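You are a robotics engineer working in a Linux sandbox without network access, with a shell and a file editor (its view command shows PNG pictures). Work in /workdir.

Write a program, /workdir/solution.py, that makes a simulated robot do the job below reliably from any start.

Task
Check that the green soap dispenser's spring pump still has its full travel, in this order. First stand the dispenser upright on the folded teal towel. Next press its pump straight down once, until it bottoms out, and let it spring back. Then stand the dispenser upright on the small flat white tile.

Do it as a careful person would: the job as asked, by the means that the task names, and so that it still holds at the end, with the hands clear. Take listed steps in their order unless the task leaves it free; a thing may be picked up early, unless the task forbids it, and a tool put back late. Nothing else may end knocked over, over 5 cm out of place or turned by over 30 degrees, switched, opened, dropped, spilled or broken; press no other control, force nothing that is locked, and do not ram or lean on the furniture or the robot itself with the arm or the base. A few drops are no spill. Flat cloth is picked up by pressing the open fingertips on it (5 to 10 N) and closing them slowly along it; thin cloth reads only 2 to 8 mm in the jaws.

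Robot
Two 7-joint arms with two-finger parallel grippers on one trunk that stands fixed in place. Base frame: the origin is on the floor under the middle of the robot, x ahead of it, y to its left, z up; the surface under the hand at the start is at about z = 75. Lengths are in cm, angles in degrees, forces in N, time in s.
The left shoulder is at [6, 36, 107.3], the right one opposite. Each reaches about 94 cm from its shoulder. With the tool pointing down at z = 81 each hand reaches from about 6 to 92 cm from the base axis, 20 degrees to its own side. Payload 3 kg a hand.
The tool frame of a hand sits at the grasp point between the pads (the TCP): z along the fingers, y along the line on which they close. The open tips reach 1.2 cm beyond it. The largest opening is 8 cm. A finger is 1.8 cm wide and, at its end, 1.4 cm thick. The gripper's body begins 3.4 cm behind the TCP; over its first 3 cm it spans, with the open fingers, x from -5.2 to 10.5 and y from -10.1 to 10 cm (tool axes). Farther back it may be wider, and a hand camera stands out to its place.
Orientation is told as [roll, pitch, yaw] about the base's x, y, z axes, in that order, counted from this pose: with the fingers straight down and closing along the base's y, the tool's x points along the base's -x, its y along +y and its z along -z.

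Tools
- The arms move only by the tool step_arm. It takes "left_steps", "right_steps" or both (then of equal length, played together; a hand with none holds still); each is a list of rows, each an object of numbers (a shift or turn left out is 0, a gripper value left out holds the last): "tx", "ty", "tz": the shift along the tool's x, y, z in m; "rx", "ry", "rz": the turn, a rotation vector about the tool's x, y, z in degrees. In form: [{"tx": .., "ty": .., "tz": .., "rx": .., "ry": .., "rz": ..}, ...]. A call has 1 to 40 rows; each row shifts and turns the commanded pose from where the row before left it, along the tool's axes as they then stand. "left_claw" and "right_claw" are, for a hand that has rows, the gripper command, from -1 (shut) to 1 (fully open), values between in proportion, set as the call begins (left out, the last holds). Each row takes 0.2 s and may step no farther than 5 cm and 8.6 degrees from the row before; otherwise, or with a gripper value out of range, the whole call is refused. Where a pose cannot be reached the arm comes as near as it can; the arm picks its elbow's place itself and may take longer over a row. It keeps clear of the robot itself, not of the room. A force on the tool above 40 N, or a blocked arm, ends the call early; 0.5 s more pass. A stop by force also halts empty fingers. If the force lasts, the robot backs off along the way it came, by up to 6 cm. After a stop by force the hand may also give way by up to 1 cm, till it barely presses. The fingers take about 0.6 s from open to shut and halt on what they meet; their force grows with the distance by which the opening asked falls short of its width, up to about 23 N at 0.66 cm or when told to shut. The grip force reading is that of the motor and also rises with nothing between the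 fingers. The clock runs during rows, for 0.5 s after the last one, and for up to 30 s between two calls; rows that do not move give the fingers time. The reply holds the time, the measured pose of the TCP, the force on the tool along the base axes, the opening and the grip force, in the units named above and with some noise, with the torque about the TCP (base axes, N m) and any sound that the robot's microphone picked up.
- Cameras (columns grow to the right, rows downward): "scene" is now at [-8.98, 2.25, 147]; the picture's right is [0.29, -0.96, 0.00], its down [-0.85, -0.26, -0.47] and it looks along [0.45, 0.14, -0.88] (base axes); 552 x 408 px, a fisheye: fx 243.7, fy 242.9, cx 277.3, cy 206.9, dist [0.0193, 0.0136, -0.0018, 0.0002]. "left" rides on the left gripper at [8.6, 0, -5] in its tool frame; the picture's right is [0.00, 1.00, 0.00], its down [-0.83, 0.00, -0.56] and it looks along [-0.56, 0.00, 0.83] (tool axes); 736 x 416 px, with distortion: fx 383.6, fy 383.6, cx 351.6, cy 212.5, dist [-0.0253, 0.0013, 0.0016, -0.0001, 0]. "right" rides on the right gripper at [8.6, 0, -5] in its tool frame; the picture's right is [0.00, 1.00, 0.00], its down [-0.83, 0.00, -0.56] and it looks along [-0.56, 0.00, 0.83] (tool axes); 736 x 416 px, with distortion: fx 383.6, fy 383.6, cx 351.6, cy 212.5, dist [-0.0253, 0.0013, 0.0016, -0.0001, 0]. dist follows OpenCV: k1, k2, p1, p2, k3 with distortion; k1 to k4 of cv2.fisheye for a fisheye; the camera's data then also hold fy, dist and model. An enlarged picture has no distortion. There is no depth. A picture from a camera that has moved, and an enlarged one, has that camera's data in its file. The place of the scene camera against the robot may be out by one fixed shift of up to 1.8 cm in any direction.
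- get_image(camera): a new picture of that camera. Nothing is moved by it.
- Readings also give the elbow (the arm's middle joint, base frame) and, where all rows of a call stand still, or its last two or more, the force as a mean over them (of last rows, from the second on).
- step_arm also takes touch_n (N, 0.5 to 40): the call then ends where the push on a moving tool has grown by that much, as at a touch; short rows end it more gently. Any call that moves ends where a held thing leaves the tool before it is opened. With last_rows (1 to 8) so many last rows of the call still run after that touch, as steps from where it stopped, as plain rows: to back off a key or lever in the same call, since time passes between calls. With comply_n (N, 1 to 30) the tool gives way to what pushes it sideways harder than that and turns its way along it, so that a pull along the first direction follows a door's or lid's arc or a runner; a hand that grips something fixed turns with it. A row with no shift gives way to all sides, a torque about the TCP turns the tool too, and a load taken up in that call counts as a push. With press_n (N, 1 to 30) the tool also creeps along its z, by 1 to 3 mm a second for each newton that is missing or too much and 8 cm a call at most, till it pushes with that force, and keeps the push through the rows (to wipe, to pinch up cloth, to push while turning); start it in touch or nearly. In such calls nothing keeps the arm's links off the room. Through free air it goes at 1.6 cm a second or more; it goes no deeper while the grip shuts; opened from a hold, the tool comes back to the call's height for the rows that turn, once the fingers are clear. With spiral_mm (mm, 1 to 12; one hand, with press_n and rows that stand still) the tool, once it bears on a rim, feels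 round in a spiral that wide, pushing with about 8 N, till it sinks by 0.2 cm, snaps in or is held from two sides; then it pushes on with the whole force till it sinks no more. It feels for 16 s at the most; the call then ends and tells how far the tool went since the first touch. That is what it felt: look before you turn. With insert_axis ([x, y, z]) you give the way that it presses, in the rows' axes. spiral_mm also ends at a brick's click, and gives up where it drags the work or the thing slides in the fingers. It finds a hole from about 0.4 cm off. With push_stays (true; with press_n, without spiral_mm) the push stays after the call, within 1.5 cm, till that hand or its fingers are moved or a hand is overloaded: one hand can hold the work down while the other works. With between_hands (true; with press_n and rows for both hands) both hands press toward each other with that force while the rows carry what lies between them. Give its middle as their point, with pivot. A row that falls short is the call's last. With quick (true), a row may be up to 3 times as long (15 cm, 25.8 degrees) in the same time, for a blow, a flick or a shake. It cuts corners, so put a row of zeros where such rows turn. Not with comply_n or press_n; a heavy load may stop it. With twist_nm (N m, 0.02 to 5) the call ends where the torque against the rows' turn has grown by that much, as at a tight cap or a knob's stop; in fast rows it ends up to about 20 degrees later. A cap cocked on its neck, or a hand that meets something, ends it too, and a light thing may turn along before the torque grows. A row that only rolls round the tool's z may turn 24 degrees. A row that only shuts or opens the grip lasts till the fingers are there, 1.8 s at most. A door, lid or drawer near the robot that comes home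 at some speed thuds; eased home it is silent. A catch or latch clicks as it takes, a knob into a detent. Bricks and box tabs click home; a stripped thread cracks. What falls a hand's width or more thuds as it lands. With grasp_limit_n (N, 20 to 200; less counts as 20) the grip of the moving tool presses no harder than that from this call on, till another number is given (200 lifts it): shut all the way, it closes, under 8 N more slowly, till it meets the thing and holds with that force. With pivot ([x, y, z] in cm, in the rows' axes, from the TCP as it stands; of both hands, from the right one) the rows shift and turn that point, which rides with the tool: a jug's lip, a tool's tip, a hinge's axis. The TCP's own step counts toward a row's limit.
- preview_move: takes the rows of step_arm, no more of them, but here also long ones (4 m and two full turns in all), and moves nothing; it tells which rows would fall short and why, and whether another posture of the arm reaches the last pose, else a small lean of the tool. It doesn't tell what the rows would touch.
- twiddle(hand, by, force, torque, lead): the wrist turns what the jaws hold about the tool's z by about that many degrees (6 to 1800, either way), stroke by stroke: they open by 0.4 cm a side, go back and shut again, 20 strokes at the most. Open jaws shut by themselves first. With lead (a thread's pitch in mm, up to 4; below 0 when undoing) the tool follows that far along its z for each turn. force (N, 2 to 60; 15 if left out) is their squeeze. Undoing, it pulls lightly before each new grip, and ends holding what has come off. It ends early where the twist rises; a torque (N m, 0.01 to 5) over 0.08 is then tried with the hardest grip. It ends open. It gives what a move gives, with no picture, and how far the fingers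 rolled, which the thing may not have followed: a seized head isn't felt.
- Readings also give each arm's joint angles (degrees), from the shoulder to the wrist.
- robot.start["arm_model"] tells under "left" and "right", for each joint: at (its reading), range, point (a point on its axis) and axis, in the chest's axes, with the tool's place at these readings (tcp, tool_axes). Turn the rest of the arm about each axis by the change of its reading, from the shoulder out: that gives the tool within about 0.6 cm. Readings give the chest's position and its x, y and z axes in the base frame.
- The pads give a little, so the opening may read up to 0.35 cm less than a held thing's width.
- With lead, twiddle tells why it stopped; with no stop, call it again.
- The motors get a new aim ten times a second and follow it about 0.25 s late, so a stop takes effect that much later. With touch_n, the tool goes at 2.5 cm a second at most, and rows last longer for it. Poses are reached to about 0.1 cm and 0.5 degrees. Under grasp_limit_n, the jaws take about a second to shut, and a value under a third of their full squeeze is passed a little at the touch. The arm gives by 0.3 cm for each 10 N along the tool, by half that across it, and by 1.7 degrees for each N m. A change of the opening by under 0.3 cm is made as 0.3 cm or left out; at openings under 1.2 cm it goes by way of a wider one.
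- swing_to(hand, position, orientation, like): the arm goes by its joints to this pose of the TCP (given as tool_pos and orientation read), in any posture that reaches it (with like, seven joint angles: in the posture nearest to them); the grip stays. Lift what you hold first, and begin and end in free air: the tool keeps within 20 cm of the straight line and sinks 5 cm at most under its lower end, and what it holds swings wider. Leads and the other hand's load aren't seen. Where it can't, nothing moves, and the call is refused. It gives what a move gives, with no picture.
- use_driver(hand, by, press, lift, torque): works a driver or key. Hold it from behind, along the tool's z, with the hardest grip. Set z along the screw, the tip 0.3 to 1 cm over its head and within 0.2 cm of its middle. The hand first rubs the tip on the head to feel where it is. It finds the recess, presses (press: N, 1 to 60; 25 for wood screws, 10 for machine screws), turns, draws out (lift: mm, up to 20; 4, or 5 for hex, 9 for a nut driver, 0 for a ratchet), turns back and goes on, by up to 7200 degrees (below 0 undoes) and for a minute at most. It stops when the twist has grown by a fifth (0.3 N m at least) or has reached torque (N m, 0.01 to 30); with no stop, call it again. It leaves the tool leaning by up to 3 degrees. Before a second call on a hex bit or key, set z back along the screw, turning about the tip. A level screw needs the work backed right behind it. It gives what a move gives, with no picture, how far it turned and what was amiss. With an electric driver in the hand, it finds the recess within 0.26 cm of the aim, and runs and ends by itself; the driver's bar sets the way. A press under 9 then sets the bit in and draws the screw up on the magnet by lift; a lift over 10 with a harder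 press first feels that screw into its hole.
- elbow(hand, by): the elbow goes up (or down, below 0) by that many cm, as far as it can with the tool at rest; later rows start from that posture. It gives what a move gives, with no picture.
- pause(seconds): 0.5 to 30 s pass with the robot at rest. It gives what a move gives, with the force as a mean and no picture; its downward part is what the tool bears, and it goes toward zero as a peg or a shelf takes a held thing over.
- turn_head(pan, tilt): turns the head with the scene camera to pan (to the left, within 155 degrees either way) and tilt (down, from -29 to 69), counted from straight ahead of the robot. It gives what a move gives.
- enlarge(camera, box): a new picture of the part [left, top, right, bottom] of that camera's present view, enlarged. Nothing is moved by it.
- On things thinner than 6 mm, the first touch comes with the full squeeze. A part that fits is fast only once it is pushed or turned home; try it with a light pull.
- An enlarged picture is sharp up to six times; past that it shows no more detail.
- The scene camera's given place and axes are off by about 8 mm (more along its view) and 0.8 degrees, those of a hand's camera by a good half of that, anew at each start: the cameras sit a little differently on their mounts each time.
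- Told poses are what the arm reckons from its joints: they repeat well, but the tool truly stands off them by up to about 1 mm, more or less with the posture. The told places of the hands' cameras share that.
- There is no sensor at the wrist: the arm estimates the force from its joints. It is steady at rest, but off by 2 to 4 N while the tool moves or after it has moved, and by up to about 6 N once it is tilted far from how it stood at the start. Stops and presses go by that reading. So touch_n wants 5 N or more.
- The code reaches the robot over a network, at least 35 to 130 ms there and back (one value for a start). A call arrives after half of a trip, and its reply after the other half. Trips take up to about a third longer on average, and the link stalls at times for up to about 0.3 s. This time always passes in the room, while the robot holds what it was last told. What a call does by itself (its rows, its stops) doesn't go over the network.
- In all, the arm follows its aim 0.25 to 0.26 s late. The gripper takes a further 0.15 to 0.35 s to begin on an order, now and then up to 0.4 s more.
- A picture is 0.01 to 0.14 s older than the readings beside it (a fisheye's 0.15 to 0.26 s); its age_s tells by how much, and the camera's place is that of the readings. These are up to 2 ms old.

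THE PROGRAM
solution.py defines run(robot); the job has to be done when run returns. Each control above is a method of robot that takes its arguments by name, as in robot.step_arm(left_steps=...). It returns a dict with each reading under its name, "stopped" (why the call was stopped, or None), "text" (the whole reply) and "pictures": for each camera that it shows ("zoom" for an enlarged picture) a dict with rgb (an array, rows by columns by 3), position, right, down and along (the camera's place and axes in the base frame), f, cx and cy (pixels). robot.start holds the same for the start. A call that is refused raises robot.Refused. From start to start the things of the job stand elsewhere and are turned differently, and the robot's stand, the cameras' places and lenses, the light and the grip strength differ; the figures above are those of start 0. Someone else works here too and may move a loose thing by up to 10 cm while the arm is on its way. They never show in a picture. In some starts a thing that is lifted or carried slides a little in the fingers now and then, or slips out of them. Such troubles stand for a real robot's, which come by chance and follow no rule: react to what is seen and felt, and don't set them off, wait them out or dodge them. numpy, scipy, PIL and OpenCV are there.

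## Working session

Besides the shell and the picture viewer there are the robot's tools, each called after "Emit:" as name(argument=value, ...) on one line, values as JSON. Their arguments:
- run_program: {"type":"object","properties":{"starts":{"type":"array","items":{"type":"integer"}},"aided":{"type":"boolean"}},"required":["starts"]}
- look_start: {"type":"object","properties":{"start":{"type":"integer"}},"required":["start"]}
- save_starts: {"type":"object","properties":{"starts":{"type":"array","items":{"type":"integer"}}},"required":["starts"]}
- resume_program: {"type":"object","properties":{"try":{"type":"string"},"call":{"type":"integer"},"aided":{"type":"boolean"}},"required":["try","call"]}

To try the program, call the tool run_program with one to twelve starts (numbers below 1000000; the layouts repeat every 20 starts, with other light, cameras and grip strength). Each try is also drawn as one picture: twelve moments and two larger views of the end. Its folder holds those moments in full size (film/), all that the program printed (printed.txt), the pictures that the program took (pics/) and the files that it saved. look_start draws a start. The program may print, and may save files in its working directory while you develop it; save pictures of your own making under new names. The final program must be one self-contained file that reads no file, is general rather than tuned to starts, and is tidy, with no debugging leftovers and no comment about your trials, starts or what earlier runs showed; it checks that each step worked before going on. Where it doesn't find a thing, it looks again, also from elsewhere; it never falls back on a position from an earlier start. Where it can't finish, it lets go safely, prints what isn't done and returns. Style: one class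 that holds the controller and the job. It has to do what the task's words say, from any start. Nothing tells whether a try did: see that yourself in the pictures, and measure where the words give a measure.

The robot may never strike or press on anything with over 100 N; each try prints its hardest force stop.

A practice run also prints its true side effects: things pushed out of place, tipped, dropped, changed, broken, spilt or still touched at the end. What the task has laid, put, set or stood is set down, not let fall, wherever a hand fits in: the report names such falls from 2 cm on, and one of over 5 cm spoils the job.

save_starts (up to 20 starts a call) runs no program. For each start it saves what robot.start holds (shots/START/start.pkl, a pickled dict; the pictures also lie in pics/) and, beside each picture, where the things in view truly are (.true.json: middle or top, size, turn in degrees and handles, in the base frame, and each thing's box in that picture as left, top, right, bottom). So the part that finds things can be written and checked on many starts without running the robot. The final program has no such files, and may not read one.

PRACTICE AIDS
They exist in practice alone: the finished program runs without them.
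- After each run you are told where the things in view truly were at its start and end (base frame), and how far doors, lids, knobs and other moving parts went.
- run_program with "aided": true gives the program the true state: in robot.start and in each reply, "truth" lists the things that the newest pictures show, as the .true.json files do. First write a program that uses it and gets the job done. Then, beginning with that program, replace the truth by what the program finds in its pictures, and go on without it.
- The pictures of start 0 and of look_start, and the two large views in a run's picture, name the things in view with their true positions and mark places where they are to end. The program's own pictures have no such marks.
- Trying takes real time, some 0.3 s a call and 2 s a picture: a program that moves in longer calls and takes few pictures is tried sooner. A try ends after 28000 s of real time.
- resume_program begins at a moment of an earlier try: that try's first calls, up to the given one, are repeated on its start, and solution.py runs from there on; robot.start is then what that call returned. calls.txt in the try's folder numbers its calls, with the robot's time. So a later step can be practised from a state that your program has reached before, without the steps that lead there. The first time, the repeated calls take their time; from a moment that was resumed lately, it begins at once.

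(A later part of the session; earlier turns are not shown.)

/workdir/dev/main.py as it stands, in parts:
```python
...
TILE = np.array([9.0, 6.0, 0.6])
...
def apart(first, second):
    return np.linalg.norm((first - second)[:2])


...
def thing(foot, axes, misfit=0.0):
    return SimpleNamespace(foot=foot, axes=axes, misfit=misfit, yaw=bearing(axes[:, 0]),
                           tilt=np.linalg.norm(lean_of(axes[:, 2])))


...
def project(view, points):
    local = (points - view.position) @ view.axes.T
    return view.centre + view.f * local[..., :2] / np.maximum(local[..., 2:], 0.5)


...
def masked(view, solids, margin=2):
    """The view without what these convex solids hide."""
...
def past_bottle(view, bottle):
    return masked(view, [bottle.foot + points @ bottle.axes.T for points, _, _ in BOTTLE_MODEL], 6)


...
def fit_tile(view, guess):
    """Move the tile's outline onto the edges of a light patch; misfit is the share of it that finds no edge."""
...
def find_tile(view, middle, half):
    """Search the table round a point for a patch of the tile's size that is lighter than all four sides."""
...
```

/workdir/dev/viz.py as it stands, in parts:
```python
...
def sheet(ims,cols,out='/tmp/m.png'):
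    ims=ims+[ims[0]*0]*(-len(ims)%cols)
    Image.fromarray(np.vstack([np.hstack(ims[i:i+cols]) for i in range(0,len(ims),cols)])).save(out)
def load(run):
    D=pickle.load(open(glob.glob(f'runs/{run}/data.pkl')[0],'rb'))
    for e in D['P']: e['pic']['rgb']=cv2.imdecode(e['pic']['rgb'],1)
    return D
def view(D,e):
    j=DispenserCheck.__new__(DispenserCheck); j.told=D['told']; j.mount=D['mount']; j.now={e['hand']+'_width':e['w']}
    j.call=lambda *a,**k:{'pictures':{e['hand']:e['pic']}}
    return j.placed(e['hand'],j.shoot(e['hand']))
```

Emit:
run_program(starts=[0,2,3,6,8,12,13,25,28,40], aided=true)

```text
start 0: the program ran to its end; ended at 126 s after 110 calls; force stops 0; side effects: none; picture: runs/012_start0/film.png
truly, at the start (base frame, cm): soap dispenser middle [59.6, 35.9, 81.8], turned -123.0 degrees; folded hand towel middle [53.6, -5.0, 77.7], turned 156.0 degrees; soap dispenser pump middle [60.2, 36.7, 90.8], slid to -0.0 (shut 0.0, open 1.3); swatch tile middle [60.5, -31.8, 75.3], turned 8.0 degrees
truly, at the end (base frame, cm): soap dispenser middle [60.5, -31.9, 82.5], turned -173.0 degrees; folded hand towel middle [53.6, -5.0, 77.7], turned 156.0 degrees; soap dispenser pump middle [61.5, -31.8, 91.4], slid to -0.0 (shut 0.0, open 1.3); swatch tile middle [60.5, -31.8, 75.3], turned 8.0 degrees
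truly, parts that move: soap dispenser pump slides from 0 (shut) to 13 (open) mm: -0 at the start, -0 to 13 on the way, -0 at the end; powder compact lid turns from 0 (shut) to 125 (open) degrees: 110 at the start, 110 to 110 on the way, 110 at the end; mirror head turns from 0 (shut) to 50 (open) degrees: 0 at the start, 0 to 0 on the way, 0 at the end; mirror light button slides from 0 (shut) to 2 (open) mm: -0 at the start, -0 to -0 on the way, -0 at the end; top left desk drawer slides from 0 (shut) to 380 (open) mm: 0 at the start, 0 to 0 on the way, 0 at the end
The pump bottomed out 1.2 cm down (full travel: 1.3 cm) and sprang back.

start 2: the program ran to its end; ended at 123 s after 111 calls; force stops 2, the hardest at 62 N; side effects: none; picture: runs/012_start2/film.png
truly, at the start (base frame, cm): soap dispenser middle [60.3, 44.2, 81.8], turned 15.0 degrees; folded hand towel middle [64.3, 7.8, 77.7], turned -62.0 degrees; soap dispenser pump middle [59.4, 43.9, 90.8], slid to -0.0 (shut 0.0, open 1.3); swatch tile middle [45.5, -20.0, 75.3], turned 27.0 degrees
truly, at the end (base frame, cm): soap dispenser middle [45.5, -20.1, 82.5], turned 27.0 degrees; folded hand towel middle [64.3, 7.8, 77.7], turned -62.0 degrees; soap dispenser pump middle [44.6, -20.5, 91.4], slid to -0.0 (shut 0.0, open 1.3); swatch tile middle [45.5, -20.0, 75.3], turned 27.0 degrees
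truly, parts that move: soap dispenser pump slides from 0 (shut) to 13 (open) mm: -0 at the start, -0 to 13 on the way, -0 at the end; powder compact lid turns from 0 (shut) to 125 (open) degrees: 110 at the start, 110 to 110 on the way, 110 at the end; mirror head turns from 0 (shut) to 50 (open) degrees: 0 at the start, 0 to 0 on the way, 0 at the end; top left desk drawer slides from 0 (shut) to 380 (open) mm: 0 at the start, 0 to 0 on the way, 0 at the end; mirror light button slides from 0 (shut) to 2 (open) mm: -0 at the start, -0 to -0 on the way, -0 at the end; sanitiser lid turns from 0 (shut) to 105 (open) degrees: -0 at the start, -0 to -0 on the way, -0 at the end; contour palette lid turns from 0 (shut) to 125 (open) degrees: -0 at the start, -0 to -0 on the way, -0 at the end; middle left desk drawer slides from 0 (shut) to 380 (open) mm: 0 at the start, 0 to 0 on the way, 0 at the end
On the way to the towel: the left arm was stopped: stopped in row 12 (left hand): the force on the tool passed its limit at 62 N (the readings are from after the stop) (hand on the other arm); the commanded pose is now the measured one.
On the way to the towel: the left arm was stopped: stopped in row 1 (left hand): the force on the tool passed its limit at 51 N (the readings are from after the stop) (hand on the other arm); the commanded pose is now the measured one.
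The pump bottomed out 1.2 cm down (full travel: 1.3 cm) and sprang back.

start 3: the program ran to its end; ended at 491 s after 415 calls; force stops 0; side effects: hand soap tipped; hand soap on the floor; hand soap was dropped, not set down; picture: runs/012_start3/film.png
truly, at the start (base frame, cm): soap dispenser middle [73.4, 21.8, 81.8], turned 26.0 degrees; folded hand towel middle [82.9, -10.5, 77.7], turned 68.0 degrees; soap dispenser pump middle [72.5, 21.4, 90.8], slid to -0.0 (shut 0.0, open 1.3); swatch tile middle [70.9, -36.5, 75.3], turned 138.0 degrees
truly, at the end (base frame, cm): soap dispenser middle [23.9, 33.0, 2.4], turned -91.0 degrees; folded hand towel middle [82.9, -10.5, 77.7], turned 68.0 degrees; soap dispenser pump middle [14.9, 34.2, 2.3], slid to -0.0 (shut 0.0, open 1.3); swatch tile middle [70.9, -36.5, 75.3], turned 138.0 degrees
truly, parts that move: soap dispenser pump slides from 0 (shut) to 13 (open) mm: -0 at the start, -0 to 13 on the way, -0 at the end; powder compact lid turns from 0 (shut) to 125 (open) degrees: 110.1 at the start, 110.1 to 110.1 on the way, 110.1 at the end; mirror head turns from 0 (shut) to 50 (open) degrees: 0 at the start, 0 to 0 on the way, 0 at the end; mirror light button slides from 0 (shut) to 2 (open) mm: -0 at the start, -0 to -0 on the way, -0 at the end; top left desk drawer slides from 0 (shut) to 380 (open) mm: 0 at the start, 0 to 0 on the way, 0 at the end; sanitiser lid turns from 0 (shut) to 105 (open) degrees: -0 at the start, -0 to -0 on the way, -0 at the end; puff case lid turns from 0 (shut) to 184 (open) degrees: 184 at the start, 184 to 184 on the way, 184 at the end
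The pump bottomed out 1.2 cm down (full travel: 1.3 cm) and sprang back.
On the way to the tile: the tile is not where it was.
On the way to the tile: the tile is not where it was.
On the way to the tile: the tile is not where it was.
On the way to the tile: the dispenser is not where it was.
On the way to the tile: the dispenser is not where it was.
On the way to the tile: the dispenser is not where it was.
On the way to the tile: the dispenser is not where it was.
On the way to the tile: the dispenser is not where it was.
On the way to the tile: the dispenser is not where it was.
On the way to the tile: the dispenser is not where it was.
On the way to the tile: the dispenser is not where it was.
On the way to the tile: the dispenser is not where it was.
On the way to the tile: the dispenser is not where it was.
On the way to the tile: the dispenser is not where it was.
Not done: stand the dispenser on the tile (the dispenser is not where it was).

start 6: the program ran to its end; ended at 124 s after 105 calls; force stops 0; side effects: none; picture: runs/012_start6/film.png
truly, at the start (base frame, cm): soap dispenser middle [73.3, 3.1, 81.8], turned 25.0 degrees; folded hand towel middle [65.7, -20.4, 77.7], turned 40.0 degrees; soap dispenser pump middle [72.4, 2.7, 90.8], slid to -0.0 (shut 0.0, open 1.3); swatch tile middle [59.1, -48.1, 75.3], turned 162.0 degrees; powder compact lid middle [80.6, 13.0, 79.9], turned to 110.0 degrees (shut 0.0, open 125.0); powder compact middle [75.0, 13.8, 75.6], turned -98.0 degrees
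truly, at the end (base frame, cm): soap dispenser middle [59.1, -48.1, 82.5], turned -18.0 degrees; folded hand towel middle [65.7, -20.4, 77.7], turned 40.0 degrees; soap dispenser pump middle [58.1, -47.8, 91.4], slid to -0.0 (shut 0.0, open 1.3); swatch tile middle [59.1, -48.1, 75.3], turned 162.0 degrees
truly, parts that move: soap dispenser pump slides from 0 (shut) to 13 (open) mm: -0 at the start, -0 to 13 on the way, -0 at the end; powder compact lid turns from 0 (shut) to 125 (open) degrees: 110 at the start, 110 to 110 on the way, 110 at the end; mirror head turns from 0 (shut) to 50 (open) degrees: 0 at the start, 0 to 0 on the way, 0 at the end; mirror light button slides from 0 (shut) to 2 (open) mm: -0 at the start, -0 to -0 on the way, -0 at the end
The pump bottomed out 1.2 cm down (full travel: 1.3 cm) and sprang back.

start 8: the program ran to its end; ended at 113 s after 100 calls; force stops 0; side effects: none; picture: runs/012_start8/film.png
truly, at the start (base frame, cm): soap dispenser middle [66.9, 8.2, 81.8], turned -73.0 degrees; folded hand towel middle [57.4, -15.7, 77.7], turned 7.0 degrees; soap dispenser pump middle [66.6, 9.1, 90.8], slid to -0.0 (shut 0.0, open 1.3); swatch tile middle [53.6, -41.4, 75.3], turned 31.0 degrees; powder compact lid middle [80.6, 19.6, 79.9], turned to 110.0 degrees (shut 0.0, open 125.0); powder compact middle [75.0, 20.4, 75.6], turned -98.0 degrees
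truly, at the end (base frame, cm): soap dispenser middle [53.3, -41.5, 82.5], turned 32.0 degrees; folded hand towel middle [57.4, -15.7, 77.7], turned 7.0 degrees; soap dispenser pump middle [52.5, -42.0, 91.4], slid to -0.0 (shut 0.0, open 1.3); swatch tile middle [53.6, -41.4, 75.3], turned 31.0 degrees
truly, parts that move: soap dispenser pump slides from 0 (shut) to 13 (open) mm: -0 at the start, -0 to 13 on the way, -0 at the end; powder compact lid turns from 0 (shut) to 125 (open) degrees: 110 at the start, 110 to 110 on the way, 110 at the end; carry handle turns from 0 (shut) to 90 (open) degrees: 41.6 at the start, 41.6 to 41.6 on the way, 41.6 at the end; puff case lid turns from 0 (shut) to 184 (open) degrees: 184 at the start, 184 to 184 on the way, 184 at the end
The pump bottomed out 1.2 cm down (full travel: 1.3 cm) and sprang back.

start 12: the program ran to its end; ended at 129 s after 121 calls; force stops 0; side effects: none; picture: runs/012_start12/film.png
truly, at the start (base frame, cm): soap dispenser middle [65.8, 15.5, 81.8], turned -13.0 degrees; folded hand towel middle [60.4, -5.2, 77.7], turned 34.0 degrees; soap dispenser pump middle [64.8, 15.7, 90.8], slid to -0.0 (shut 0.0, open 1.3); swatch tile middle [54.8, -44.5, 75.3], turned 118.0 degrees
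truly, at the end (base frame, cm): soap dispenser middle [54.9, -44.4, 82.5], turned -62.0 degrees; folded hand towel middle [60.4, -5.2, 77.7], turned 34.0 degrees; soap dispenser pump middle [54.4, -43.5, 91.4], slid to -0.0 (shut 0.0, open 1.3); swatch tile middle [54.8, -44.5, 75.3], turned 118.0 degrees
truly, parts that move: soap dispenser pump slides from 0 (shut) to 13 (open) mm: -0 at the start, -0 to 13 on the way, -0 at the end; powder compact lid turns from 0 (shut) to 125 (open) degrees: 110 at the start, 110 to 110 on the way, 110 at the end; mirror head turns from 0 (shut) to 50 (open) degrees: 0 at the start, 0 to 0 on the way, 0 at the end
On the way to the towel: the right arm was stopped: stopped in row 5 (right hand): the held thing left the tool; the commanded pose is now the measured one.
The pump bottomed out 1.2 cm down (full travel: 1.3 cm) and sprang back.

start 13: the program ran to its end; ended at 179 s after 174 calls; force stops 0; side effects: none; picture: runs/012_start13/film.png
truly, at the start (base frame, cm): soap dispenser middle [64.6, 30.2, 81.8], turned 163.0 degrees; folded hand towel middle [70.5, -30.6, 77.7], turned -88.0 degrees; soap dispenser pump middle [65.5, 29.9, 90.8], slid to -0.0 (shut 0.0, open 1.3); swatch tile middle [75.9, -50.8, 75.3], turned -16.0 degrees
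truly, at the end (base frame, cm): soap dispenser middle [75.8, -50.7, 82.5], turned 163.0 degrees; folded hand towel middle [70.5, -30.6, 77.7], turned -88.0 degrees; soap dispenser pump middle [76.8, -51.0, 91.4], slid to -0.0 (shut 0.0, open 1.3); swatch tile middle [75.9, -50.8, 75.3], turned -16.0 degrees
truly, parts that move: soap dispenser pump slides from 0 (shut) to 13 (open) mm: -0 at the start, -0 to 13 on the way, -0 at the end; powder compact lid turns from 0 (shut) to 125 (open) degrees: 110.1 at the start, 110.1 to 110.1 on the way, 110.1 at the end; mirror light button slides from 0 (shut) to 2 (open) mm: -0 at the start, -0 to -0 on the way, -0 at the end; sanitiser start button slides from 0 (shut) to 2 (open) mm: -0 at the start, -0 to -0 on the way, -0 at the end; top left desk drawer slides from 0 (shut) to 380 (open) mm: 0 at the start, 0 to 0 on the way, 0 at the end
On the way to the towel: the left arm fell short.
The pump bottomed out 1.2 cm down (full travel: 1.3 cm) and sprang back.
On the way to the tile: the collar is not in the jaws.

start 25: the program ran to its end; ended at 186 s after 173 calls; force stops 0; side effects: none; picture: runs/012_start25/film.png
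truly, at the start (base frame, cm): soap dispenser middle [68.5, 30.9, 81.8], turned 141.0 degrees; folded hand towel middle [65.9, -0.7, 77.7], turned 12.0 degrees; soap dispenser pump middle [69.3, 30.3, 90.8], slid to -0.0 (shut 0.0, open 1.3); swatch tile middle [49.6, -38.7, 75.3], turned -50.0 degrees; lipstick cap middle [85.0, 41.0, 80.1], turned -89.0 degrees; powder compact lid middle [86.2, 26.2, 79.9], turned to 110.0 degrees (shut 0.0, open 125.0); powder compact middle [80.6, 27.0, 75.6], turned -98.0 degrees; lid middle [80.5, 51.5, 79.8], turned -70.0 degrees
truly, at the end (base frame, cm): soap dispenser middle [49.6, -38.8, 82.5], turned 129.0 degrees; folded hand towel middle [65.9, -0.7, 77.7], turned 12.0 degrees; soap dispenser pump middle [50.3, -39.5, 91.4], slid to -0.0 (shut 0.0, open 1.3); swatch tile middle [49.6, -38.7, 75.3], turned -50.0 degrees
truly, parts that move: soap dispenser pump slides from 0 (shut) to 13 (open) mm: -0 at the start, -0 to 13 on the way, -0 at the end; powder compact lid turns from 0 (shut) to 125 (open) degrees: 110 at the start, 110 to 110 on the way, 110 at the end; mirror head turns from 0 (shut) to 50 (open) degrees: 0 at the start, 0 to 0 on the way, 0 at the end; mirror light button slides from 0 (shut) to 2 (open) mm: -0 at the start, -0 to -0 on the way, -0 at the end; top left desk drawer slides from 0 (shut) to 380 (open) mm: 0 at the start, 0 to 0 on the way, 0 at the end; sanitiser start button slides from 0 (shut) to 2 (open) mm: -0 at the start, -0 to -0 on the way, -0 at the end
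On the way to the towel: the left arm fell short.
On the way to the towel: the collar is not in the jaws.
The pump bottomed out 1.2 cm down (full travel: 1.3 cm) and sprang back.

start 28: the program ran to its end; ended at 129 s after 115 calls; force stops 0; side effects: none; picture: runs/012_start28/film.png
truly, at the start (base frame, cm): soap dispenser middle [66.9, 8.2, 81.8], turned -73.0 degrees; folded hand towel middle [57.4, -15.7, 77.7], turned 7.0 degrees; soap dispenser pump middle [66.6, 9.1, 90.8], slid to -0.0 (shut 0.0, open 1.3); swatch tile middle [53.6, -41.4, 75.3], turned 31.0 degrees; powder compact lid middle [80.6, 19.6, 79.9], turned to 110.0 degrees (shut 0.0, open 125.0)
truly, at the end (base frame, cm): soap dispenser middle [53.5, -41.5, 82.5], turned 32.0 degrees; folded hand towel middle [57.4, -15.7, 77.7], turned 7.0 degrees; soap dispenser pump middle [52.7, -42.1, 91.4], slid to -0.0 (shut 0.0, open 1.3); swatch tile middle [53.6, -41.4, 75.3], turned 31.0 degrees
truly, parts that move: soap dispenser pump slides from 0 (shut) to 13 (open) mm: -0 at the start, -0 to 13 on the way, -0 at the end; powder compact lid turns from 0 (shut) to 125 (open) degrees: 110 at the start, 110 to 110 on the way, 110 at the end
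On the way to the towel: the right arm was stopped: stopped in row 2 (right hand): the held thing left the tool; the commanded pose is now the measured one.
The pump bottomed out 1.1 cm down (full travel: 1.3 cm) and sprang back.

start 40: the program ran to its end; ended at 122 s after 109 calls; force stops 0; side effects: none; picture: runs/012_start40/film.png
truly, at the start (base frame, cm): soap dispenser middle [59.6, 35.9, 81.8], turned -123.0 degrees; folded hand towel middle [53.6, -5.0, 77.7], turned 156.0 degrees; soap dispenser pump middle [60.2, 36.7, 90.8], slid to -0.0 (shut 0.0, open 1.3); swatch tile middle [60.5, -31.8, 75.3], turned 8.0 degrees
truly, at the end (base frame, cm): soap dispenser middle [60.5, -31.9, 82.5], turned -172.0 degrees; folded hand towel middle [53.6, -5.0, 77.7], turned 156.0 degrees; soap dispenser pump middle [61.5, -31.7, 91.4], slid to -0.0 (shut 0.0, open 1.3); swatch tile middle [60.5, -31.8, 75.3], turned 8.0 degrees
truly, parts that move: soap dispenser pump slides from 0 (shut) to 13 (open) mm: -0 at the start, -0 to 13 on the way, -0 at the end; powder compact lid turns from 0 (shut) to 125 (open) degrees: 110 at the start, 110 to 110 on the way, 110 at the end; top left desk drawer slides from 0 (shut) to 380 (open) mm: 0 at the start, 0 to 0 on the way, 0 at the end
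The pump bottomed out 1.2 cm down (full travel: 1.3 cm) and sprang back.
```

```bash
cd /workdir && grep -v "   p " runs/012_start3/log.txt | cut -c1-190 | sed -n 14,48p; echo; head -8 runs/012_start2/log.txt | cut -c1-190; head -20 runs/012_start2/calls.txt | cut -c1-200
```

```text
  63.2 set_down None 7.92 0.0 [ 17  39  14  81  41  27 112] elb 126.9
  63.2 sight_bottle  B[ 0.02  0.04 -0.05] y-0.5 m0.00 t0.0/0 W[-0.23 -0.17  0.  ] y0.3 m0.01 T[0.06 0.14 0.  ] y0.1 m0.06 cpu 0.2 
  63.2 deliver True 7.92 0.0 [ 17  39  14  81  41  27 112] elb 126.9
  82.8 sight_bottle  B[ 0.06  0.16 -0.05] y-0.2 m0.01 t0.0/0 W[-0.2  -0.01  0.  ] y0.4 m0.01 T[0.06 0.14 0.  ] y0.1 m0.06 cpu 0.2 
  82.8 press_pump True 7.96 0.0 [ 17  40  14  81  42  26 110] elb 126.6
  89.1 plan right skew -50 swing 64 cost 9.0 tile [ 70.96 -36.36  75.6 ] cpu 0.0
  94.6 sight_bottle  B[ 0.02  0.01 -0.05] y-0.7 m0.02 t0.0/0 W[-0.23 -0.09  0.  ] y-0.2 m0.01 T[0.06 0.14 0.  ] y0.1 m0.06 cpu 0.2 
  96.1 sight_bottle  B[ 0.07 -0.03 -0.05] y-1.6 m0.01 t0.0/0 W[-0.23 -0.15  0.  ] y-0.2 m0.01 T[0.06 0.14 0.  ] y0.1 m0.06 cpu 0.2 
 101.7 grasp None 3.03 29.8 [ 26  57   6  58 -55  73 -72] elb 117.69
 103.7 sight_held  B[ 0.02 -0.05  0.07] y0.4 m0.00 t0.8/0 W[-0.23 -0.15  0.  ] y-0.2 m0.01 T[0.06 0.14 0.  ] y0.1 m0.06 hm0.00 3.03 30.0
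 108.0 sight_held  B[ 0.16 -0.03  0.07] y0.3 m0.00 t0.8/0 W[-0.15 -0.39  0.  ] y-0.5 m0.00 T[0.06 0.14 0.  ] y0.1 m0.06 hm0.00 3.03 29.5
 110.4 sight_held  B[ 0.08 -0.06 -0.03] y-0.3 m0.00 t0.8/0 W[-0.48 -0.87  0.  ] y1.4 m0.02 T[0.06 0.14 0.  ] y0.1 m0.06 hm0.00 3.03 29.6
 110.4 deliver RAISED RuntimeError('the tile is not where it was') w 3.03 29.6
 121.5   STOP stopped in row 2 (right hand): the force on the tool changed by as much as was asked; the commanded pose now lies on the row's line, as far along as the tool got [-1.7, -0.8, 0
 126.2 make_safe None 7.99 0.0 [  -7   13   11  121 -133    1  -49] elb 136.32
 142.2 survey  B[ 0.07 -0.05 -0.05] y-0.3 m0.00 t0.0/0 W[-0.48 -0.87  0.  ] y1.4 m0.02 T[0.07 0.19 0.  ] y-0.1 m0.05 cpu 2.2 
 151.5 sight_bottle  B[-0.   -0.02 -0.05] y0.7 m0.00 t0.0/0 W[-0.14 -0.32  0.  ] y0.9 m0.00 T[0.07 0.19 0.  ] y-0.1 m0.05 cpu 0.5 
 151.5 plan right skew 0 swing 0 cost 0.0 tile [ 70.97 -36.31  75.6 ] cpu 0.0
 155.2 sight_bottle  B[-0.01 -0.06 -0.05] y0.5 m0.00 t0.0/0 W[-0.19 -0.38  0.  ] y0.6 m0.00 T[0.07 0.19 0.  ] y-0.1 m0.05 cpu 0.2 
 156.6 sight_bottle  B[ 0.05 -0.06 -0.05] y0.5 m0.00 t0.0/0 W[-0.34 -0.36  0.  ] y1.6 m0.00 T[0.07 0.19 0.  ] y-0.1 m0.05 cpu 0.2 
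 161.5 grasp None 3.03 30.1 [ 13  29   3 114 -82  40 -55] elb 131.0
 163.6 sight_held  B[ 0.04 -0.12  0.  ] y0.2 m0.00 t0.9/0 W[-0.34 -0.36  0.  ] y1.6 m0.00 T[0.07 0.19 0.  ] y-0.1 m0.05 hm0.00 3.03 29.8
 166.8 sight_held  B[ 0.04 -0.11 -0.12] y-0.2 m0.00 t1.1/0 W[-0.34 -0.36  0.  ] y1.6 m0.00 T[0.07 0.19 0.  ] y-0.1 m0.05 hm0.00 3.03 29.6
 168.1 sight_held  B[ 0.01 -0.05 -0.1 ] y-0.5 m0.00 t1.1/0 W[-0.34 -0.36  0.  ] y1.6 m0.00 T[-0.04 -0.05  0.  ] y-0.1 m0.00 hm0.00 3.03 29.2
 171.3 sight_held  B[ 0.02 -0.02 -0.06] y-0.4 m0.00 t0.8/0 W[-0.34 -0.36  0.  ] y1.6 m0.00 T[-0.04 -0.05  0.  ] y-0.1 m0.00 hm0.00 3.03 30.0
 172.3 sight_held  B[ 0.06 -0.02 -0.1 ] y0.1 m0.00 t0.9/0 W[-0.34 -0.36  0.  ] y1.6 m0.00 T[-0.04 -0.05  0.  ] y-0.1 m0.00 hm0.00 3.03 29.9
 175.4   STOP stopped in row 8 (right hand): the force on the tool changed by as much as was asked; the commanded pose now lies on the row's line, as far along as the tool got [-1.0, -0.7, -
 179.9 set_down None 7.99 0.1 [  7  10   0 126 -78  34 -67] elb 136.91
 179.9 sight_bottle  B[ 0.05 -0.04 -0.05] y-0.4 m0.00 t0.0/0 W[-0.34 -0.36  0.  ] y1.6 m0.00 T[-0.04 -0.05  0.  ] y-0.1 m0.00 cpu 0.2 
 182.4 sight_bottle  B[-0.   -0.03 -0.05] y-0.3 m0.01 t0.0/0 W[-0.1  -0.46  0.  ] y0.2 m0.00 T[-0.04 -0.05  0.  ] y-0.1 m0.00 cpu 0.2 
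 182.4 stands_on_tile RAISED RuntimeError('the tile is not where it was') w 7.99 0.0
 182.4 deliver RAISED RuntimeError('the tile is not where it was') w 7.99 0.0
 182.4 make_safe None 7.99 0.0 [ 12  -8   6 134 -63  45 -77] elb 139.71
 196.5 survey  B[-0.   -0.03 -0.05] y-0.3 m0.01 t0.0/0 W[-0.1  -0.46  0.  ] y0.2 m0.00 T[-34.9   78.47   0.  ] y-48.4 m0.32 cpu 2.2 
 205.5 sight_bottle  B[-0.03 -0.02 -0.65] y0.5 m0.01 t0.0/0 W[-0.1  -0.46  0.  ] y0.2 m0.00 T[-34.9   78.47   0.  ] y-48.4 m0.32 cpu 0.4 

   4.0   STOP stopped in row 12 (left hand): the force on the tool passed its limit at 62 N (the readings are from after the stop) (hand on the other arm); the commanded pose is now the meas
   4.0 survey RAISED RuntimeError('the left arm was stopped: stopped in row 12 (left hand): the force on the tool passed its limit at 62 N (the readings are from after the stop) (hand on the
   4.0 make_safe None 8.0 0.1 [-36   9  60  96  -2  88  24] elb 137.91
   6.7   STOP stopped in row 1 (left hand): the force on the tool passed its limit at 51 N (the readings are from after the stop) (hand on the other arm); the commanded pose is now the measu
   6.7 survey RAISED RuntimeError('the left arm was stopped: stopped in row 1 (left hand): the force on the tool passed its limit at 51 N (the readings are from after the stop) (hand on the 
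   6.7 make_safe None 8.0 0.0 [-41  20  73  93 -10  89  34] elb 136.09
  16.1 survey  B[-0.19  0.23 -0.18] y177.4 m0.00 t0.5/0 W[0.31 0.3  0.  ] y-0.3 m0.02 T[-0.2  -0.09  0.  ] y-0.1 m0.03 cpu 4.0 
  25.9 sight_bottle  B[0.02 0.14 0.05] y0.3 m0.00 t0.0/0 W[0.31 0.3  0.  ] y-0.3 m0.02 T[-0.2  -0.09  0.  ] y-0.1 m0.03 cpu 0.5 
1 0.1 s preview_move
2 4.0 s step_arm
3 4.1 s preview_move
4 5.2 s step_arm
5 6.7 s step_arm
6 6.8 s preview_move
7 7.8 s step_arm
8 7.9 s preview_move
9 10.7 s step_arm
10 10.8 s get_image
11 11.0 s get_image
12 11.2 s preview_move
13 13.6 s step_arm
14 13.7 s preview_move
15 16.1 s step_arm
16 16.2 s get_image
17 16.4 s get_image
18 20.3 s preview_move
19 22.7 s step_arm
20 22.9 s preview_move
```

View /workdir/runs/012_start3/film.png

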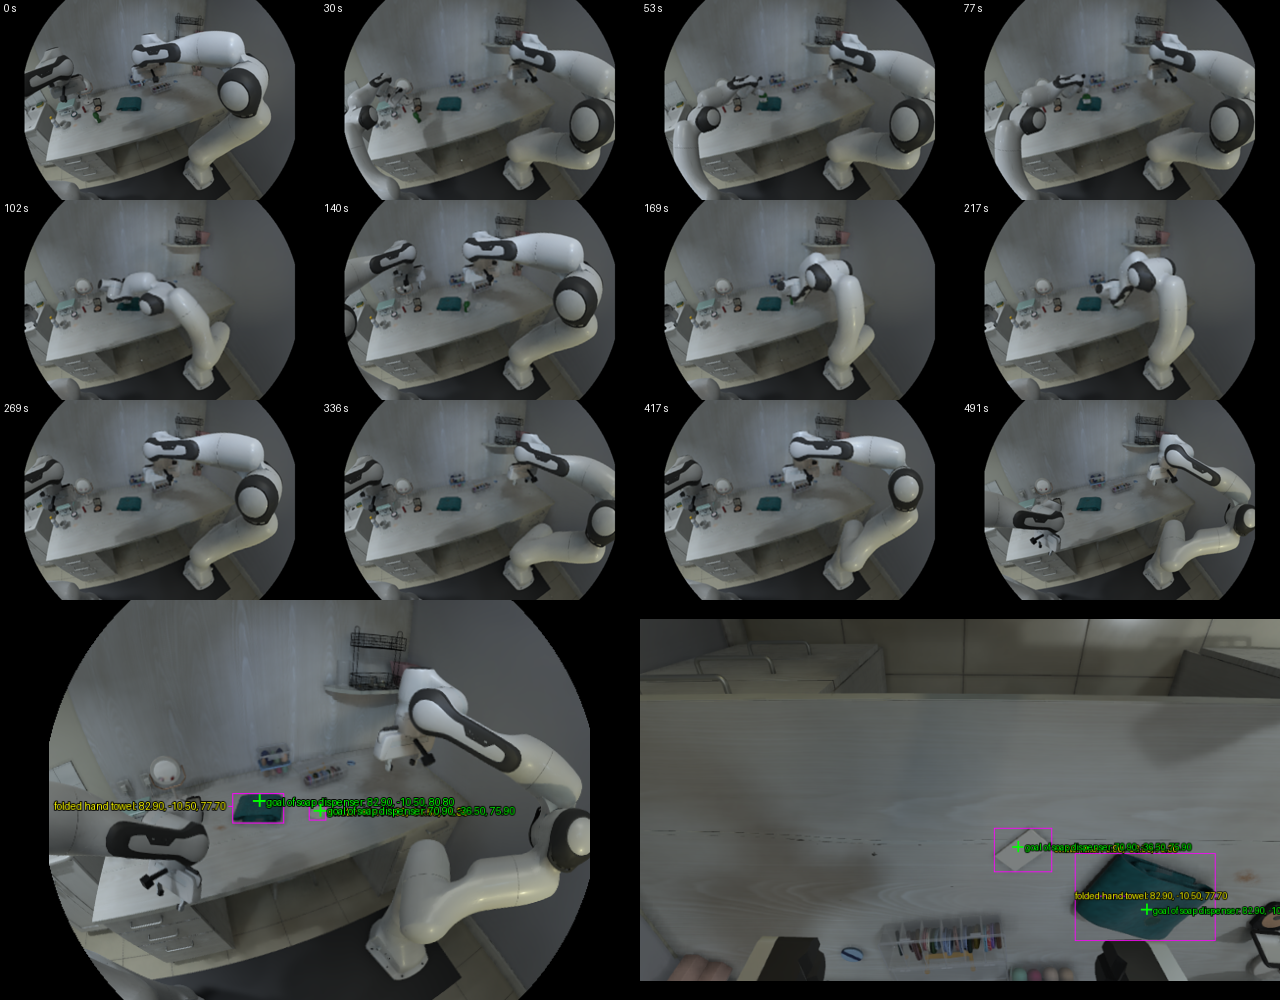

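```bash
cd /workdir && cat > /tmp/a.py <<'E'
import sys; sys.path.insert(0,'dev')
from viz import *
D=load('012_start3')
ims=[]
for i,e in enumerate(D['P']):
    if abs(e['t']-110.4)<.1 or abs(e['t']-182.4)<.1 or abs(e['t']-179.9)<.1 or abs(e['t']-168.1)<.1:
        v=view(D,e); b=e['bottle']
        if e['held']: b=thing(v.tool[0]+v.tool[1]@e['held'].foot, v.tool[1]@e['held'].axes)
        v=past_bottle(v,b)
        t=e['tile']; ft=fit_tile(v,t); f2=find_tile(v,t.foot,18)
        print(i,e['tag'],e['t'],b.foot,v.position,ft and (ft.foot,ft.misfit),f2 and (f2.foot,f2.misfit))
        im=np.clip(v.rgb*170*(0.5+0.5*v.clear[...,None]),0,255).astype(np.uint8).copy()
        c=np.array([(x,y,1) for x,y in ((-.5,-.5),(.5,-.5),(.5,.5),(-.5,.5))])*TILE
        for q in project(v,t.foot+c@t.axes.T): cv2.circle(im,tuple(q.astype(int).tolist()),3,(255,0,0),1)
        ims.append(im)
sheet(ims,2)
E
python /tmp/a.py; grep -v "   p " runs/012_start3/log.txt | cut -c1-150 | sed -n 49,75p | grep -v sight_
```

```text
19 sight_held 110.4 [ 70.33 -24.92  82.44] [ 72.91 -24.28 104.58] None None
29 sight_held 168.1 [ 77.22 -30.69  77.06] [ 79.52 -32.01  99.38] (array([ 70.86, -36.56,  75.  ]), np.float32(0.004449129)) None
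32 sight_bottle 179.9 [ 70.86 -36.55  75.6 ] [ 69.27 -34.51 107.63] None None
33 sight_bottle 182.4 [ 70.85 -36.54  75.6 ] [ 62.53 -28.55 117.51] (array([ 70.75, -36.61,  75.  ]), np.float32(0.55259275)) None
 205.5 plan right skew 20 swing 131 cost 3.7 tile [36.   41.97 75.6 ] cpu 0.1
 215.1 grasp None 3.03 29.6 [  6  30   0 112 -74  44 -54] elb 130.71
 243.1 deliver RAISED RuntimeError('the tile is not where it was') w 3.03 29.1
 253.2 make_safe None 7.99 0.1 [  44   35   10   92 -126  -16  -73] elb 128.49
 260.3   SWING
 269.1 survey  B[16.83 -1.49 79.45] y-1.0 m0.00 t0.0/90 W[ 0.38 -1.22  0.  ] y-1.6 m0.02 T[0.1  0.21 0.  ] y0.1 m0.06 cpu 2.3 
 278.2 make_safe None 7.96 0.1 [ 10   9   7 107 -11 110 -11] elb 137.2
 288.1 survey  B[ 1.9  -2.33 63.58] y82.9 m0.07 t60.4/90 W[ 0.38 -1.22  0.  ] y-1.6 m0.02 T[0.1  0.21 0.  ] y0.1 m0.06 cpu 2.3 
 298.4 make_safe None 7.96 0.0 [ 19  -4  11 144 -10  86 -10] elb 139.4
 309.2 survey  B[ 1.81 -2.3  62.55] y85.8 m0.07 t59.2/90 W[ 0.38 -1.22  0.  ] y-1.6 m0.02 T[0.1  0.21 0.  ] y0.1 m0.06 cpu 2.2 
 319.3 make_safe None 7.96 0.1 [ 21  -3   9 144 -11  84  -9] elb 139.21
 330.9 survey  B[ 1.9  -2.38 64.47] y84.6 m0.08 t59.9/90 W[ 0.38 -1.22  0.  ] y-1.6 m0.02 T[0.1  0.21 0.  ] y0.1 m0.06 cpu 2.4 
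 341.4 make_safe None 7.96 0.0 [ 21  -5  10 144 -10  88 -10] elb 139.5
```

View /tmp/m.png

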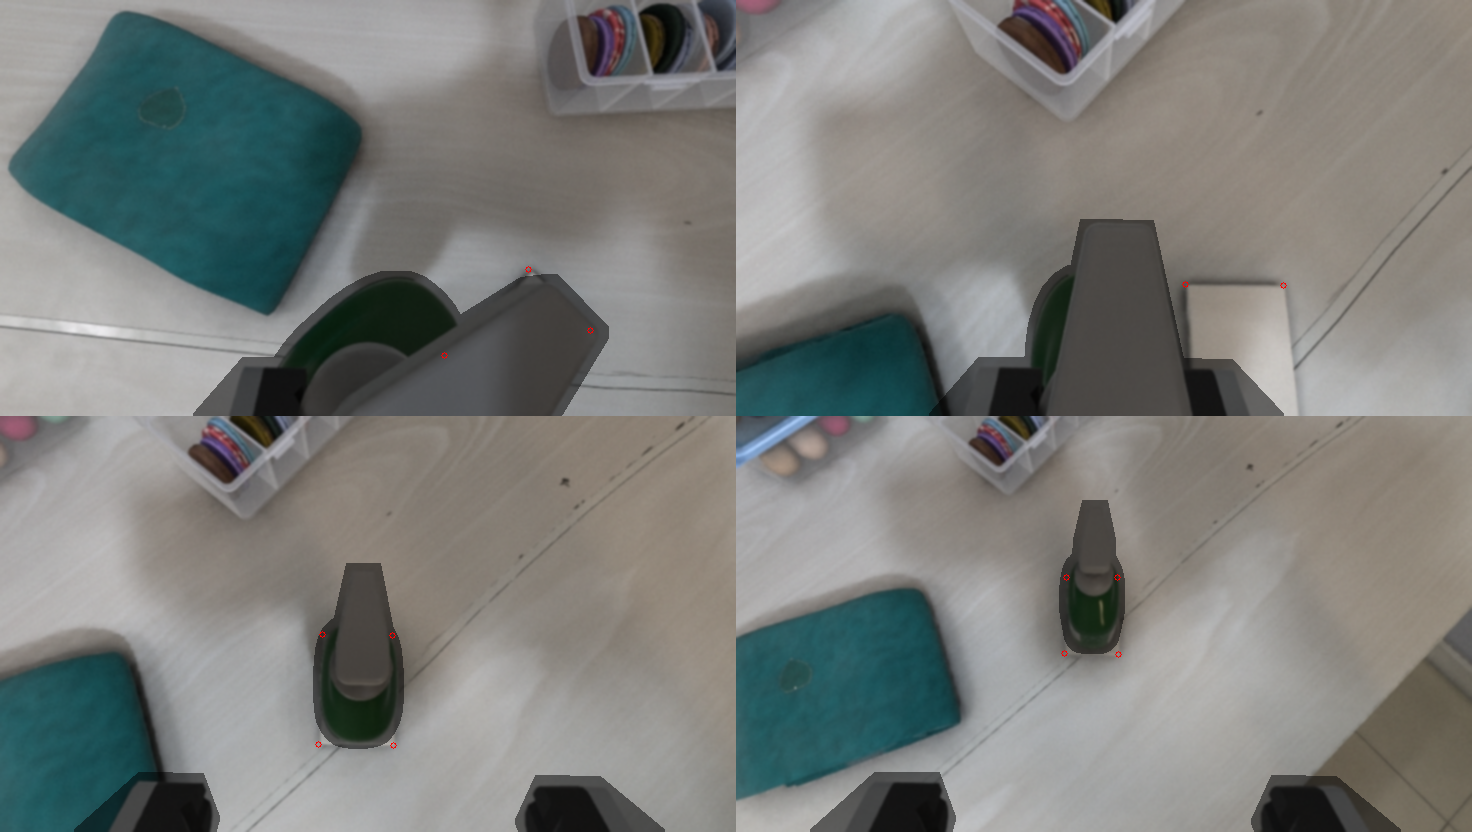

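```bash
cd /workdir && for n in 13 25; do grep -v "   p " runs/012_start$n/log.txt | cut -c1-165 | grep -v "sight_held\|sight_bottle"; echo; done; python - <<'E'
import pickle,numpy as np
for n in range(20):
    s=pickle.load(open(f'shots/{n}/start.pkl','rb'))
    print(n,np.round(s['left_tool_pos']),np.round(s['right_tool_pos']),s['left_orientation'][2],s['right_orientation'][2])
E
```

```text
   9.1 survey  B[-0.33 -0.26 -0.08] y-179.9 m0.00 t0.8/0 W[ 0.51 -0.34  0.  ] y1.5 m0.02 T[-0.15 -0.37  0.  ] y-0.8 m0.09 cpu 4.4 
  19.9 plan left skew -10 swing 3 cost 5.2 None [ 67.56 -11.01  75.  ] cpu 0.2
  29.5 grasp RAISED RuntimeError('the left arm fell short') w 7.99 0.1
  29.5 deliver RAISED RuntimeError('the left arm fell short') w 7.99 0.1
  31.4 make_safe None 7.99 0.0 [ -11   -1   12  156  -12  -22 -173] elb 138.99
  31.4 plan left skew 0 swing 3 cost 5.6 None [ 67.69 -11.03  75.  ] cpu 0.3
  41.8 grasp None 3.07 23.8 [ -29   32   32  141   -3  -33 -201] elb 130.51
  62.2   STOP stopped in row 8 (left hand): the force on the tool changed by as much as was asked; the commanded pose now lies on the row's line, as far along as the
  67.0 set_down None 7.99 0.1 [  91   45  -52  110   38    2 -172] elb 126.21
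  67.0 deliver False 7.99 0.1 [  91   45  -52  110   38    2 -172] elb 126.21
  74.0 plan right skew 0 swing 1 cost 0.3 towel [ 69.08 -27.23  80.5 ] cpu 0.1
  87.5 grasp None 3.07 24.6 [ 24  29  -1 113 -94  27 -56] elb 130.8
  99.9   STOP stopped in row 7 (right hand): the force on the tool changed by as much as was asked; the commanded pose now lies on the row's line, as far along as th
 104.8 set_down None 7.96 0.0 [ 14   1  -6 132 -84  17 -81] elb 138.69
 104.8 deliver True 7.96 0.0 [ 14   1  -6 132 -84  17 -81] elb 138.69
 122.8 press_pump True 7.99 0.0 [ 14   1  -6 133 -84  17 -80] elb 138.8
 122.8 plan right skew 10 swing -2 cost 0.3 tile [ 75.75 -51.17  75.6 ] cpu 0.0
 130.7 grasp None 3.03 24.2 [ 13  19  -6 121 -96  21 -60] elb 134.59
 132.2   STOP stopped in row 1 (right hand): the held thing left the tool; the commanded pose is now the measured one [0.7, -1.2, 2.2]
 133.0 deliver RAISED RuntimeError('the collar is not in the jaws') w 2.33 3.3
 139.4 make_safe None 7.99 0.0 [ 15  -1  -3 132 -74  26 -82] elb 138.99
 139.4 plan right skew 10 swing -3 cost 0.3 tile [ 75.75 -51.17  75.6 ] cpu 0.0
 147.8 grasp None 3.03 24.0 [ 12  19  -5 121 -95  21 -61] elb 134.61
 164.7   STOP stopped in row 8 (right hand): the force on the tool changed by as much as was asked; the commanded pose now lies on the row's line, as far along as th
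 169.6 set_down None 7.99 0.2 [ -1  19 -16 116 -94   4 -76] elb 134.59
 172.1 stands_on_tile  B[ 0.1   0.05 -0.05] y1.7 m0.01 t0.0/0 W[0.72 0.13 0.  ] y-2.2 m0.01 T[0.01 0.2  0.  ] y-0.7 m0.08 cpu 0.2 True
 172.1 deliver True 7.99 0.1 [  -4   -6   -9  136  -71   11 -101] elb 139.59
 178.6 END [-0.1  0.1  7.2] yaw -1.0 tilt 0

   9.6 survey  B[-0.22 -0.06  0.27] y179.3 m0.00 t0.4/0 W[-0.64  0.13  0.  ] y0.2 m0.03 T[-0.46 -0.03  0.  ] y-0.2 m0.04 cpu 4.5 
  21.0 plan left skew -20 swing 10 cost 3.1 towel [65.26 -0.57 80.5 ] cpu 0.1
  33.9 grasp None 3.06 20.9 [ 146  -37 -144  133   -6  -26 -206] elb 128.71
  41.4 deliver RAISED RuntimeError('the left arm fell short') w 3.06 20.8
  45.3   STOP stopped in row 12 (left hand): the force on the tool changed by as much as was asked; the commanded pose now lies on the row's line, as far along as th
  50.7 make_safe None 7.96 0.1 [ 149  -13 -135  146    8  -23 -196] elb 136.73
  50.7 plan left skew 30 swing -22 cost 4.8 towel [66.08 -1.46 80.5 ] cpu 0.2
  73.4 grasp None 3.04 21.2 [ 135  -43 -124  122   38   14   75] elb 127.19
  77.5 deliver RAISED RuntimeError('the collar is not in the jaws') w 2.47 20.1
  83.6 make_safe None 8.0 0.0 [ 122  -24 -113  125   42   31   78] elb 134.81
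  83.6 plan left skew -20 swing 10 cost 2.4 towel [65.96 -1.5  80.5 ] cpu 0.0
  93.6 grasp None 3.06 20.3 [ 77  48 -61 121 130  36  76] elb 125.29
 108.6   STOP stopped in row 5 (left hand): the force on the tool changed by as much as was asked; the commanded pose now lies on the row's line, as far along as the
 113.1 set_down None 8.0 0.1 [ 56  28 -10  94 127 -32  83] elb 131.4
 113.1 deliver True 8.0 0.1 [ 56  28 -10  94 127 -32  83] elb 131.4
 130.7 press_pump True 7.96 0.0 [ 56  28 -10  94 128 -31  81] elb 131.21
 137.6   SWING
 137.6 plan right skew 10 swing -18 cost 0.8 tile [ 49.14 -38.73  75.6 ] cpu 0.0
 149.7 grasp None 3.03 21.0 [ 29  33  12  98 -66  61 -60] elb 129.21
 172.8   STOP stopped in row 5 (right hand): the force on the tool changed by as much as was asked; the commanded pose now lies on the row's line, as far along as th
 177.8 set_down None 8.0 0.0 [ 14 -17   2 156 -66  51 -55] elb 139.9
 180.3 stands_on_tile  B[ 0.14 -0.35 -0.05] y0.4 m0.00 t0.0/0 W[-0.11  0.04  0.  ] y1.1 m0.01 T[ 0.03 -0.35  0.  ] y-0.0 m0.04 cpu 0.2 True
 180.3 deliver True 8.0 0.1 [ 23 -30  10 152 -46  68 -65] elb 138.79
 185.7 END [ 0.  -0.1  7.2] yaw -1.0 tilt 0

0 [ 46.  27. 119.] [ 65. -18. 118.] -0.1 0.0
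1 [ 52.  26. 115.] [ 60. -16. 121.] 0.1 -0.1
2 [ 46.  44. 120.] [ 60.  -2. 118.] 0.0 0.0
3 [ 51.  23. 119.] [ 52. -23. 116.] 0.0 0.0
4 [ 33.   3. 117.] [ 44. -45. 111.] -0.1 0.0
5 [ 60.  25. 119.] [ 60. -17. 114.] 0.0 0.0
6 [ 54.  14. 113.] [ 57. -37. 116.] 0.0 0.0
7 [ 63.  18. 117.] [ 55. -25. 113.] 0.1 0.1
8 [ 64.  13. 110.] [ 49. -38. 117.] 0.0 0.1
9 [ 61.  20. 119.] [ 44. -34. 120.] 0.0 -0.1
10 [ 60.  18. 112.] [ 52. -27. 120.] -0.1 0.0
11 [ 52.  22. 119.] [ 53. -29. 113.] 0.0 0.0
12 [ 55.  13. 118.] [ 45. -27. 111.] 0.1 -0.1
13 [ 51.  18. 113.] [ 56. -25. 114.] 0.0 0.0
14 [ 52.  31. 110.] [ 48. -18. 116.] -0.1 0.0
15 [ 56.  18. 113.] [ 60. -32. 113.] -0.1 0.1
16 [ 55.  32. 118.] [ 61. -19. 114.] 0.0 0.0
17 [ 62.  31. 113.] [ 51. -16. 119.] -0.1 0.0
18 [ 48.  31. 114.] [ 63. -17. 120.] 0.1 0.0
19 [ 60.  27. 113.] [ 60. -16. 110.] 0.0 0.0
```

```bash
cd /workdir && cat dev/ev2.py | head -40; ls runs | tr '\n' ' '
```

```text
import sys,pickle,time,glob; sys.path.insert(0,'dev')
from main import *
from base import ori2R
np.set_printoptions(precision=2,suppress=True,linewidth=200)
class FR:
    Refused=KeyError
for f in sorted(glob.glob('runs/010_*/data.pkl')):
    L=pickle.load(open(f,'rb')); tr=L[-1]['truth']
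    r=FR(); r.start=pickle.load(open(f'shots/{int(f[14:17])%20}/start.pkl','rb')); j=DispenserCheck(r)
    it={'left':iter([L[0],L[2]]),'right':iter([L[1],L[3]])}
    r.get_image=lambda camera: {'pictures':{camera:next(it[camera])['pic']}}
    j.travel=lambda *a:None; t0=time.time()
    try: j.survey()
    except Exception as e: print('fail',repr(e),j.mount)
    o=f[14:17]
    for x,n,per in ((j.bottle,'soap dispenser',360),(j.towel,'folded hand towel',180),(j.tile,'swatch tile',180)):
        o+=' | None' if not x else ' | %s %.0f t%.1f m%.2f'%(x.foot-[*tr[n]['centre'][:2],75],wrap(x.yaw-tr[n]['yaw']-180,per),x.tilt,x.misfit)
    t1=time.time()
    if j.clutter is not None:
        j.bottle.yaw=tr['soap dispenser']['yaw']+180
        g=j.goal('towel'); op=j.carries(j.bottle.foot,j.bottle.yaw,*g)[0]
        o+=' n%d %s sk%d sw%.0f c%.1f'%(len(j.clutter),op.hand,op.skew,op.swing,op.cost)
    print(o,'%.1f %.1f'%(t1-t0,time.time()-t1))
002_start0 003_start0 004_start0 004_start1 004_start11 004_start12 004_start15 004_start2 004_start4 004_start5 004_start6 004_start7 004_start8 004_start9 005_start0 006_start20 006_start22 006_start24 006_start25 006_start26 006_start28 006_start40 006_start46 006_start48 006_start60 006_start66 006_start68 007_start0 007_start2 007_start25 007_start40 007_start6 007_start8 008_start0 008_start2 008_start25 008_start40 008_start6 008_start8 009_start1 010_start100 010_start101 010_start102 010_start103 010_start104 010_start105 010_start106 010_start107 010_start108 010_start109 011_start1 011_start4 012_start0 012_start12 012_start13 012_start2 012_start25 012_start28 012_start3 012_start40 012_start6 012_start8 
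```

```bash
cd /workdir && cat > dev/ev4.py <<'E'
import sys; sys.path.insert(0,'dev')
from viz import *
from multiprocessing import Pool
def job(run):
    D=load(run); o=run+' '
    tt=next(e['truth']['swatch tile'] for e in D['P'][::-1] if 'swatch tile' in e['truth'])
    for e in [e for e in D['P'] if e['tag']=='survey'][:4]:
        v=view(D,e); t=find_tile(v,v.position+(15,0,0),45)
        o+=' | None     ' if not t else ' | %4.1f m%.2f'%(apart(t.foot,np.array(tt['centre'])),t.misfit)
        if t:
            v=masked(v,[t.foot+np.array([(x,y,0) for x in(-7,7) for y in (-7,7)])]); t=find_tile(v,v.position+(15,0,0),45)
            if t: o+=' (false %s m%.2f)'%(t.foot[:2],t.misfit)
    return o+' %s'%tt['centre'][:2]
if __name__=='__main__':
    cv2.setNumThreads(1)
    with Pool(4) as p:
        for o in p.map(job,[r[5:] for pat in sys.argv[1:] for r in sorted(glob.glob('runs/'+pat))]): print(o)
E
nproc; python dev/ev4.py '011*' '012*'
```

```text
2
011_start1  |  0.3 m0.08 |  0.6 m0.04 |  0.4 m0.13 |  0.7 m0.04 [51.6, -11.8]
011_start4  | None      | None      | None      |  0.2 m0.03 (false [34.83 -6.26] m0.33) [45.1, -55.0]
012_start0  | None      |  0.5 m0.03 | None      |  0.5 m0.06 [60.5, -31.8]
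012_start12  | None      |  0.4 m0.02 | None      |  0.5 m0.10 (false [34.04 -6.16] m0.23) [54.8, -44.5]
012_start13  | None      |  0.4 m0.09 | None      | 59.1 m0.35 [75.9, -50.8]
012_start2  | None      | None      | None      |  0.2 m0.03 (false [34.16 -6.38] m0.21) [45.5, -20.0]
012_start25  | None      |  0.5 m0.04 | None      |  0.5 m0.04 [49.6, -38.7]
012_start28  | None      |  0.4 m0.02 | None      |  0.5 m0.06 [53.6, -41.4]
012_start3  | 66.2 m0.33 |  0.1 m0.06 | 85.9 m0.32 |  0.2 m0.12 (false [36.98 -8.48] m0.34) [70.9, -36.5]
012_start40  | None      |  0.4 m0.04 | None      |  0.5 m0.07 [60.5, -31.8]
012_start6  | None      |  0.4 m0.07 | None      |  0.5 m0.19 (false [34.5  -6.04] m0.21) [59.1, -48.1]
012_start8  | None      |  0.5 m0.03 | None      |  0.6 m0.09 [53.6, -41.4]
```

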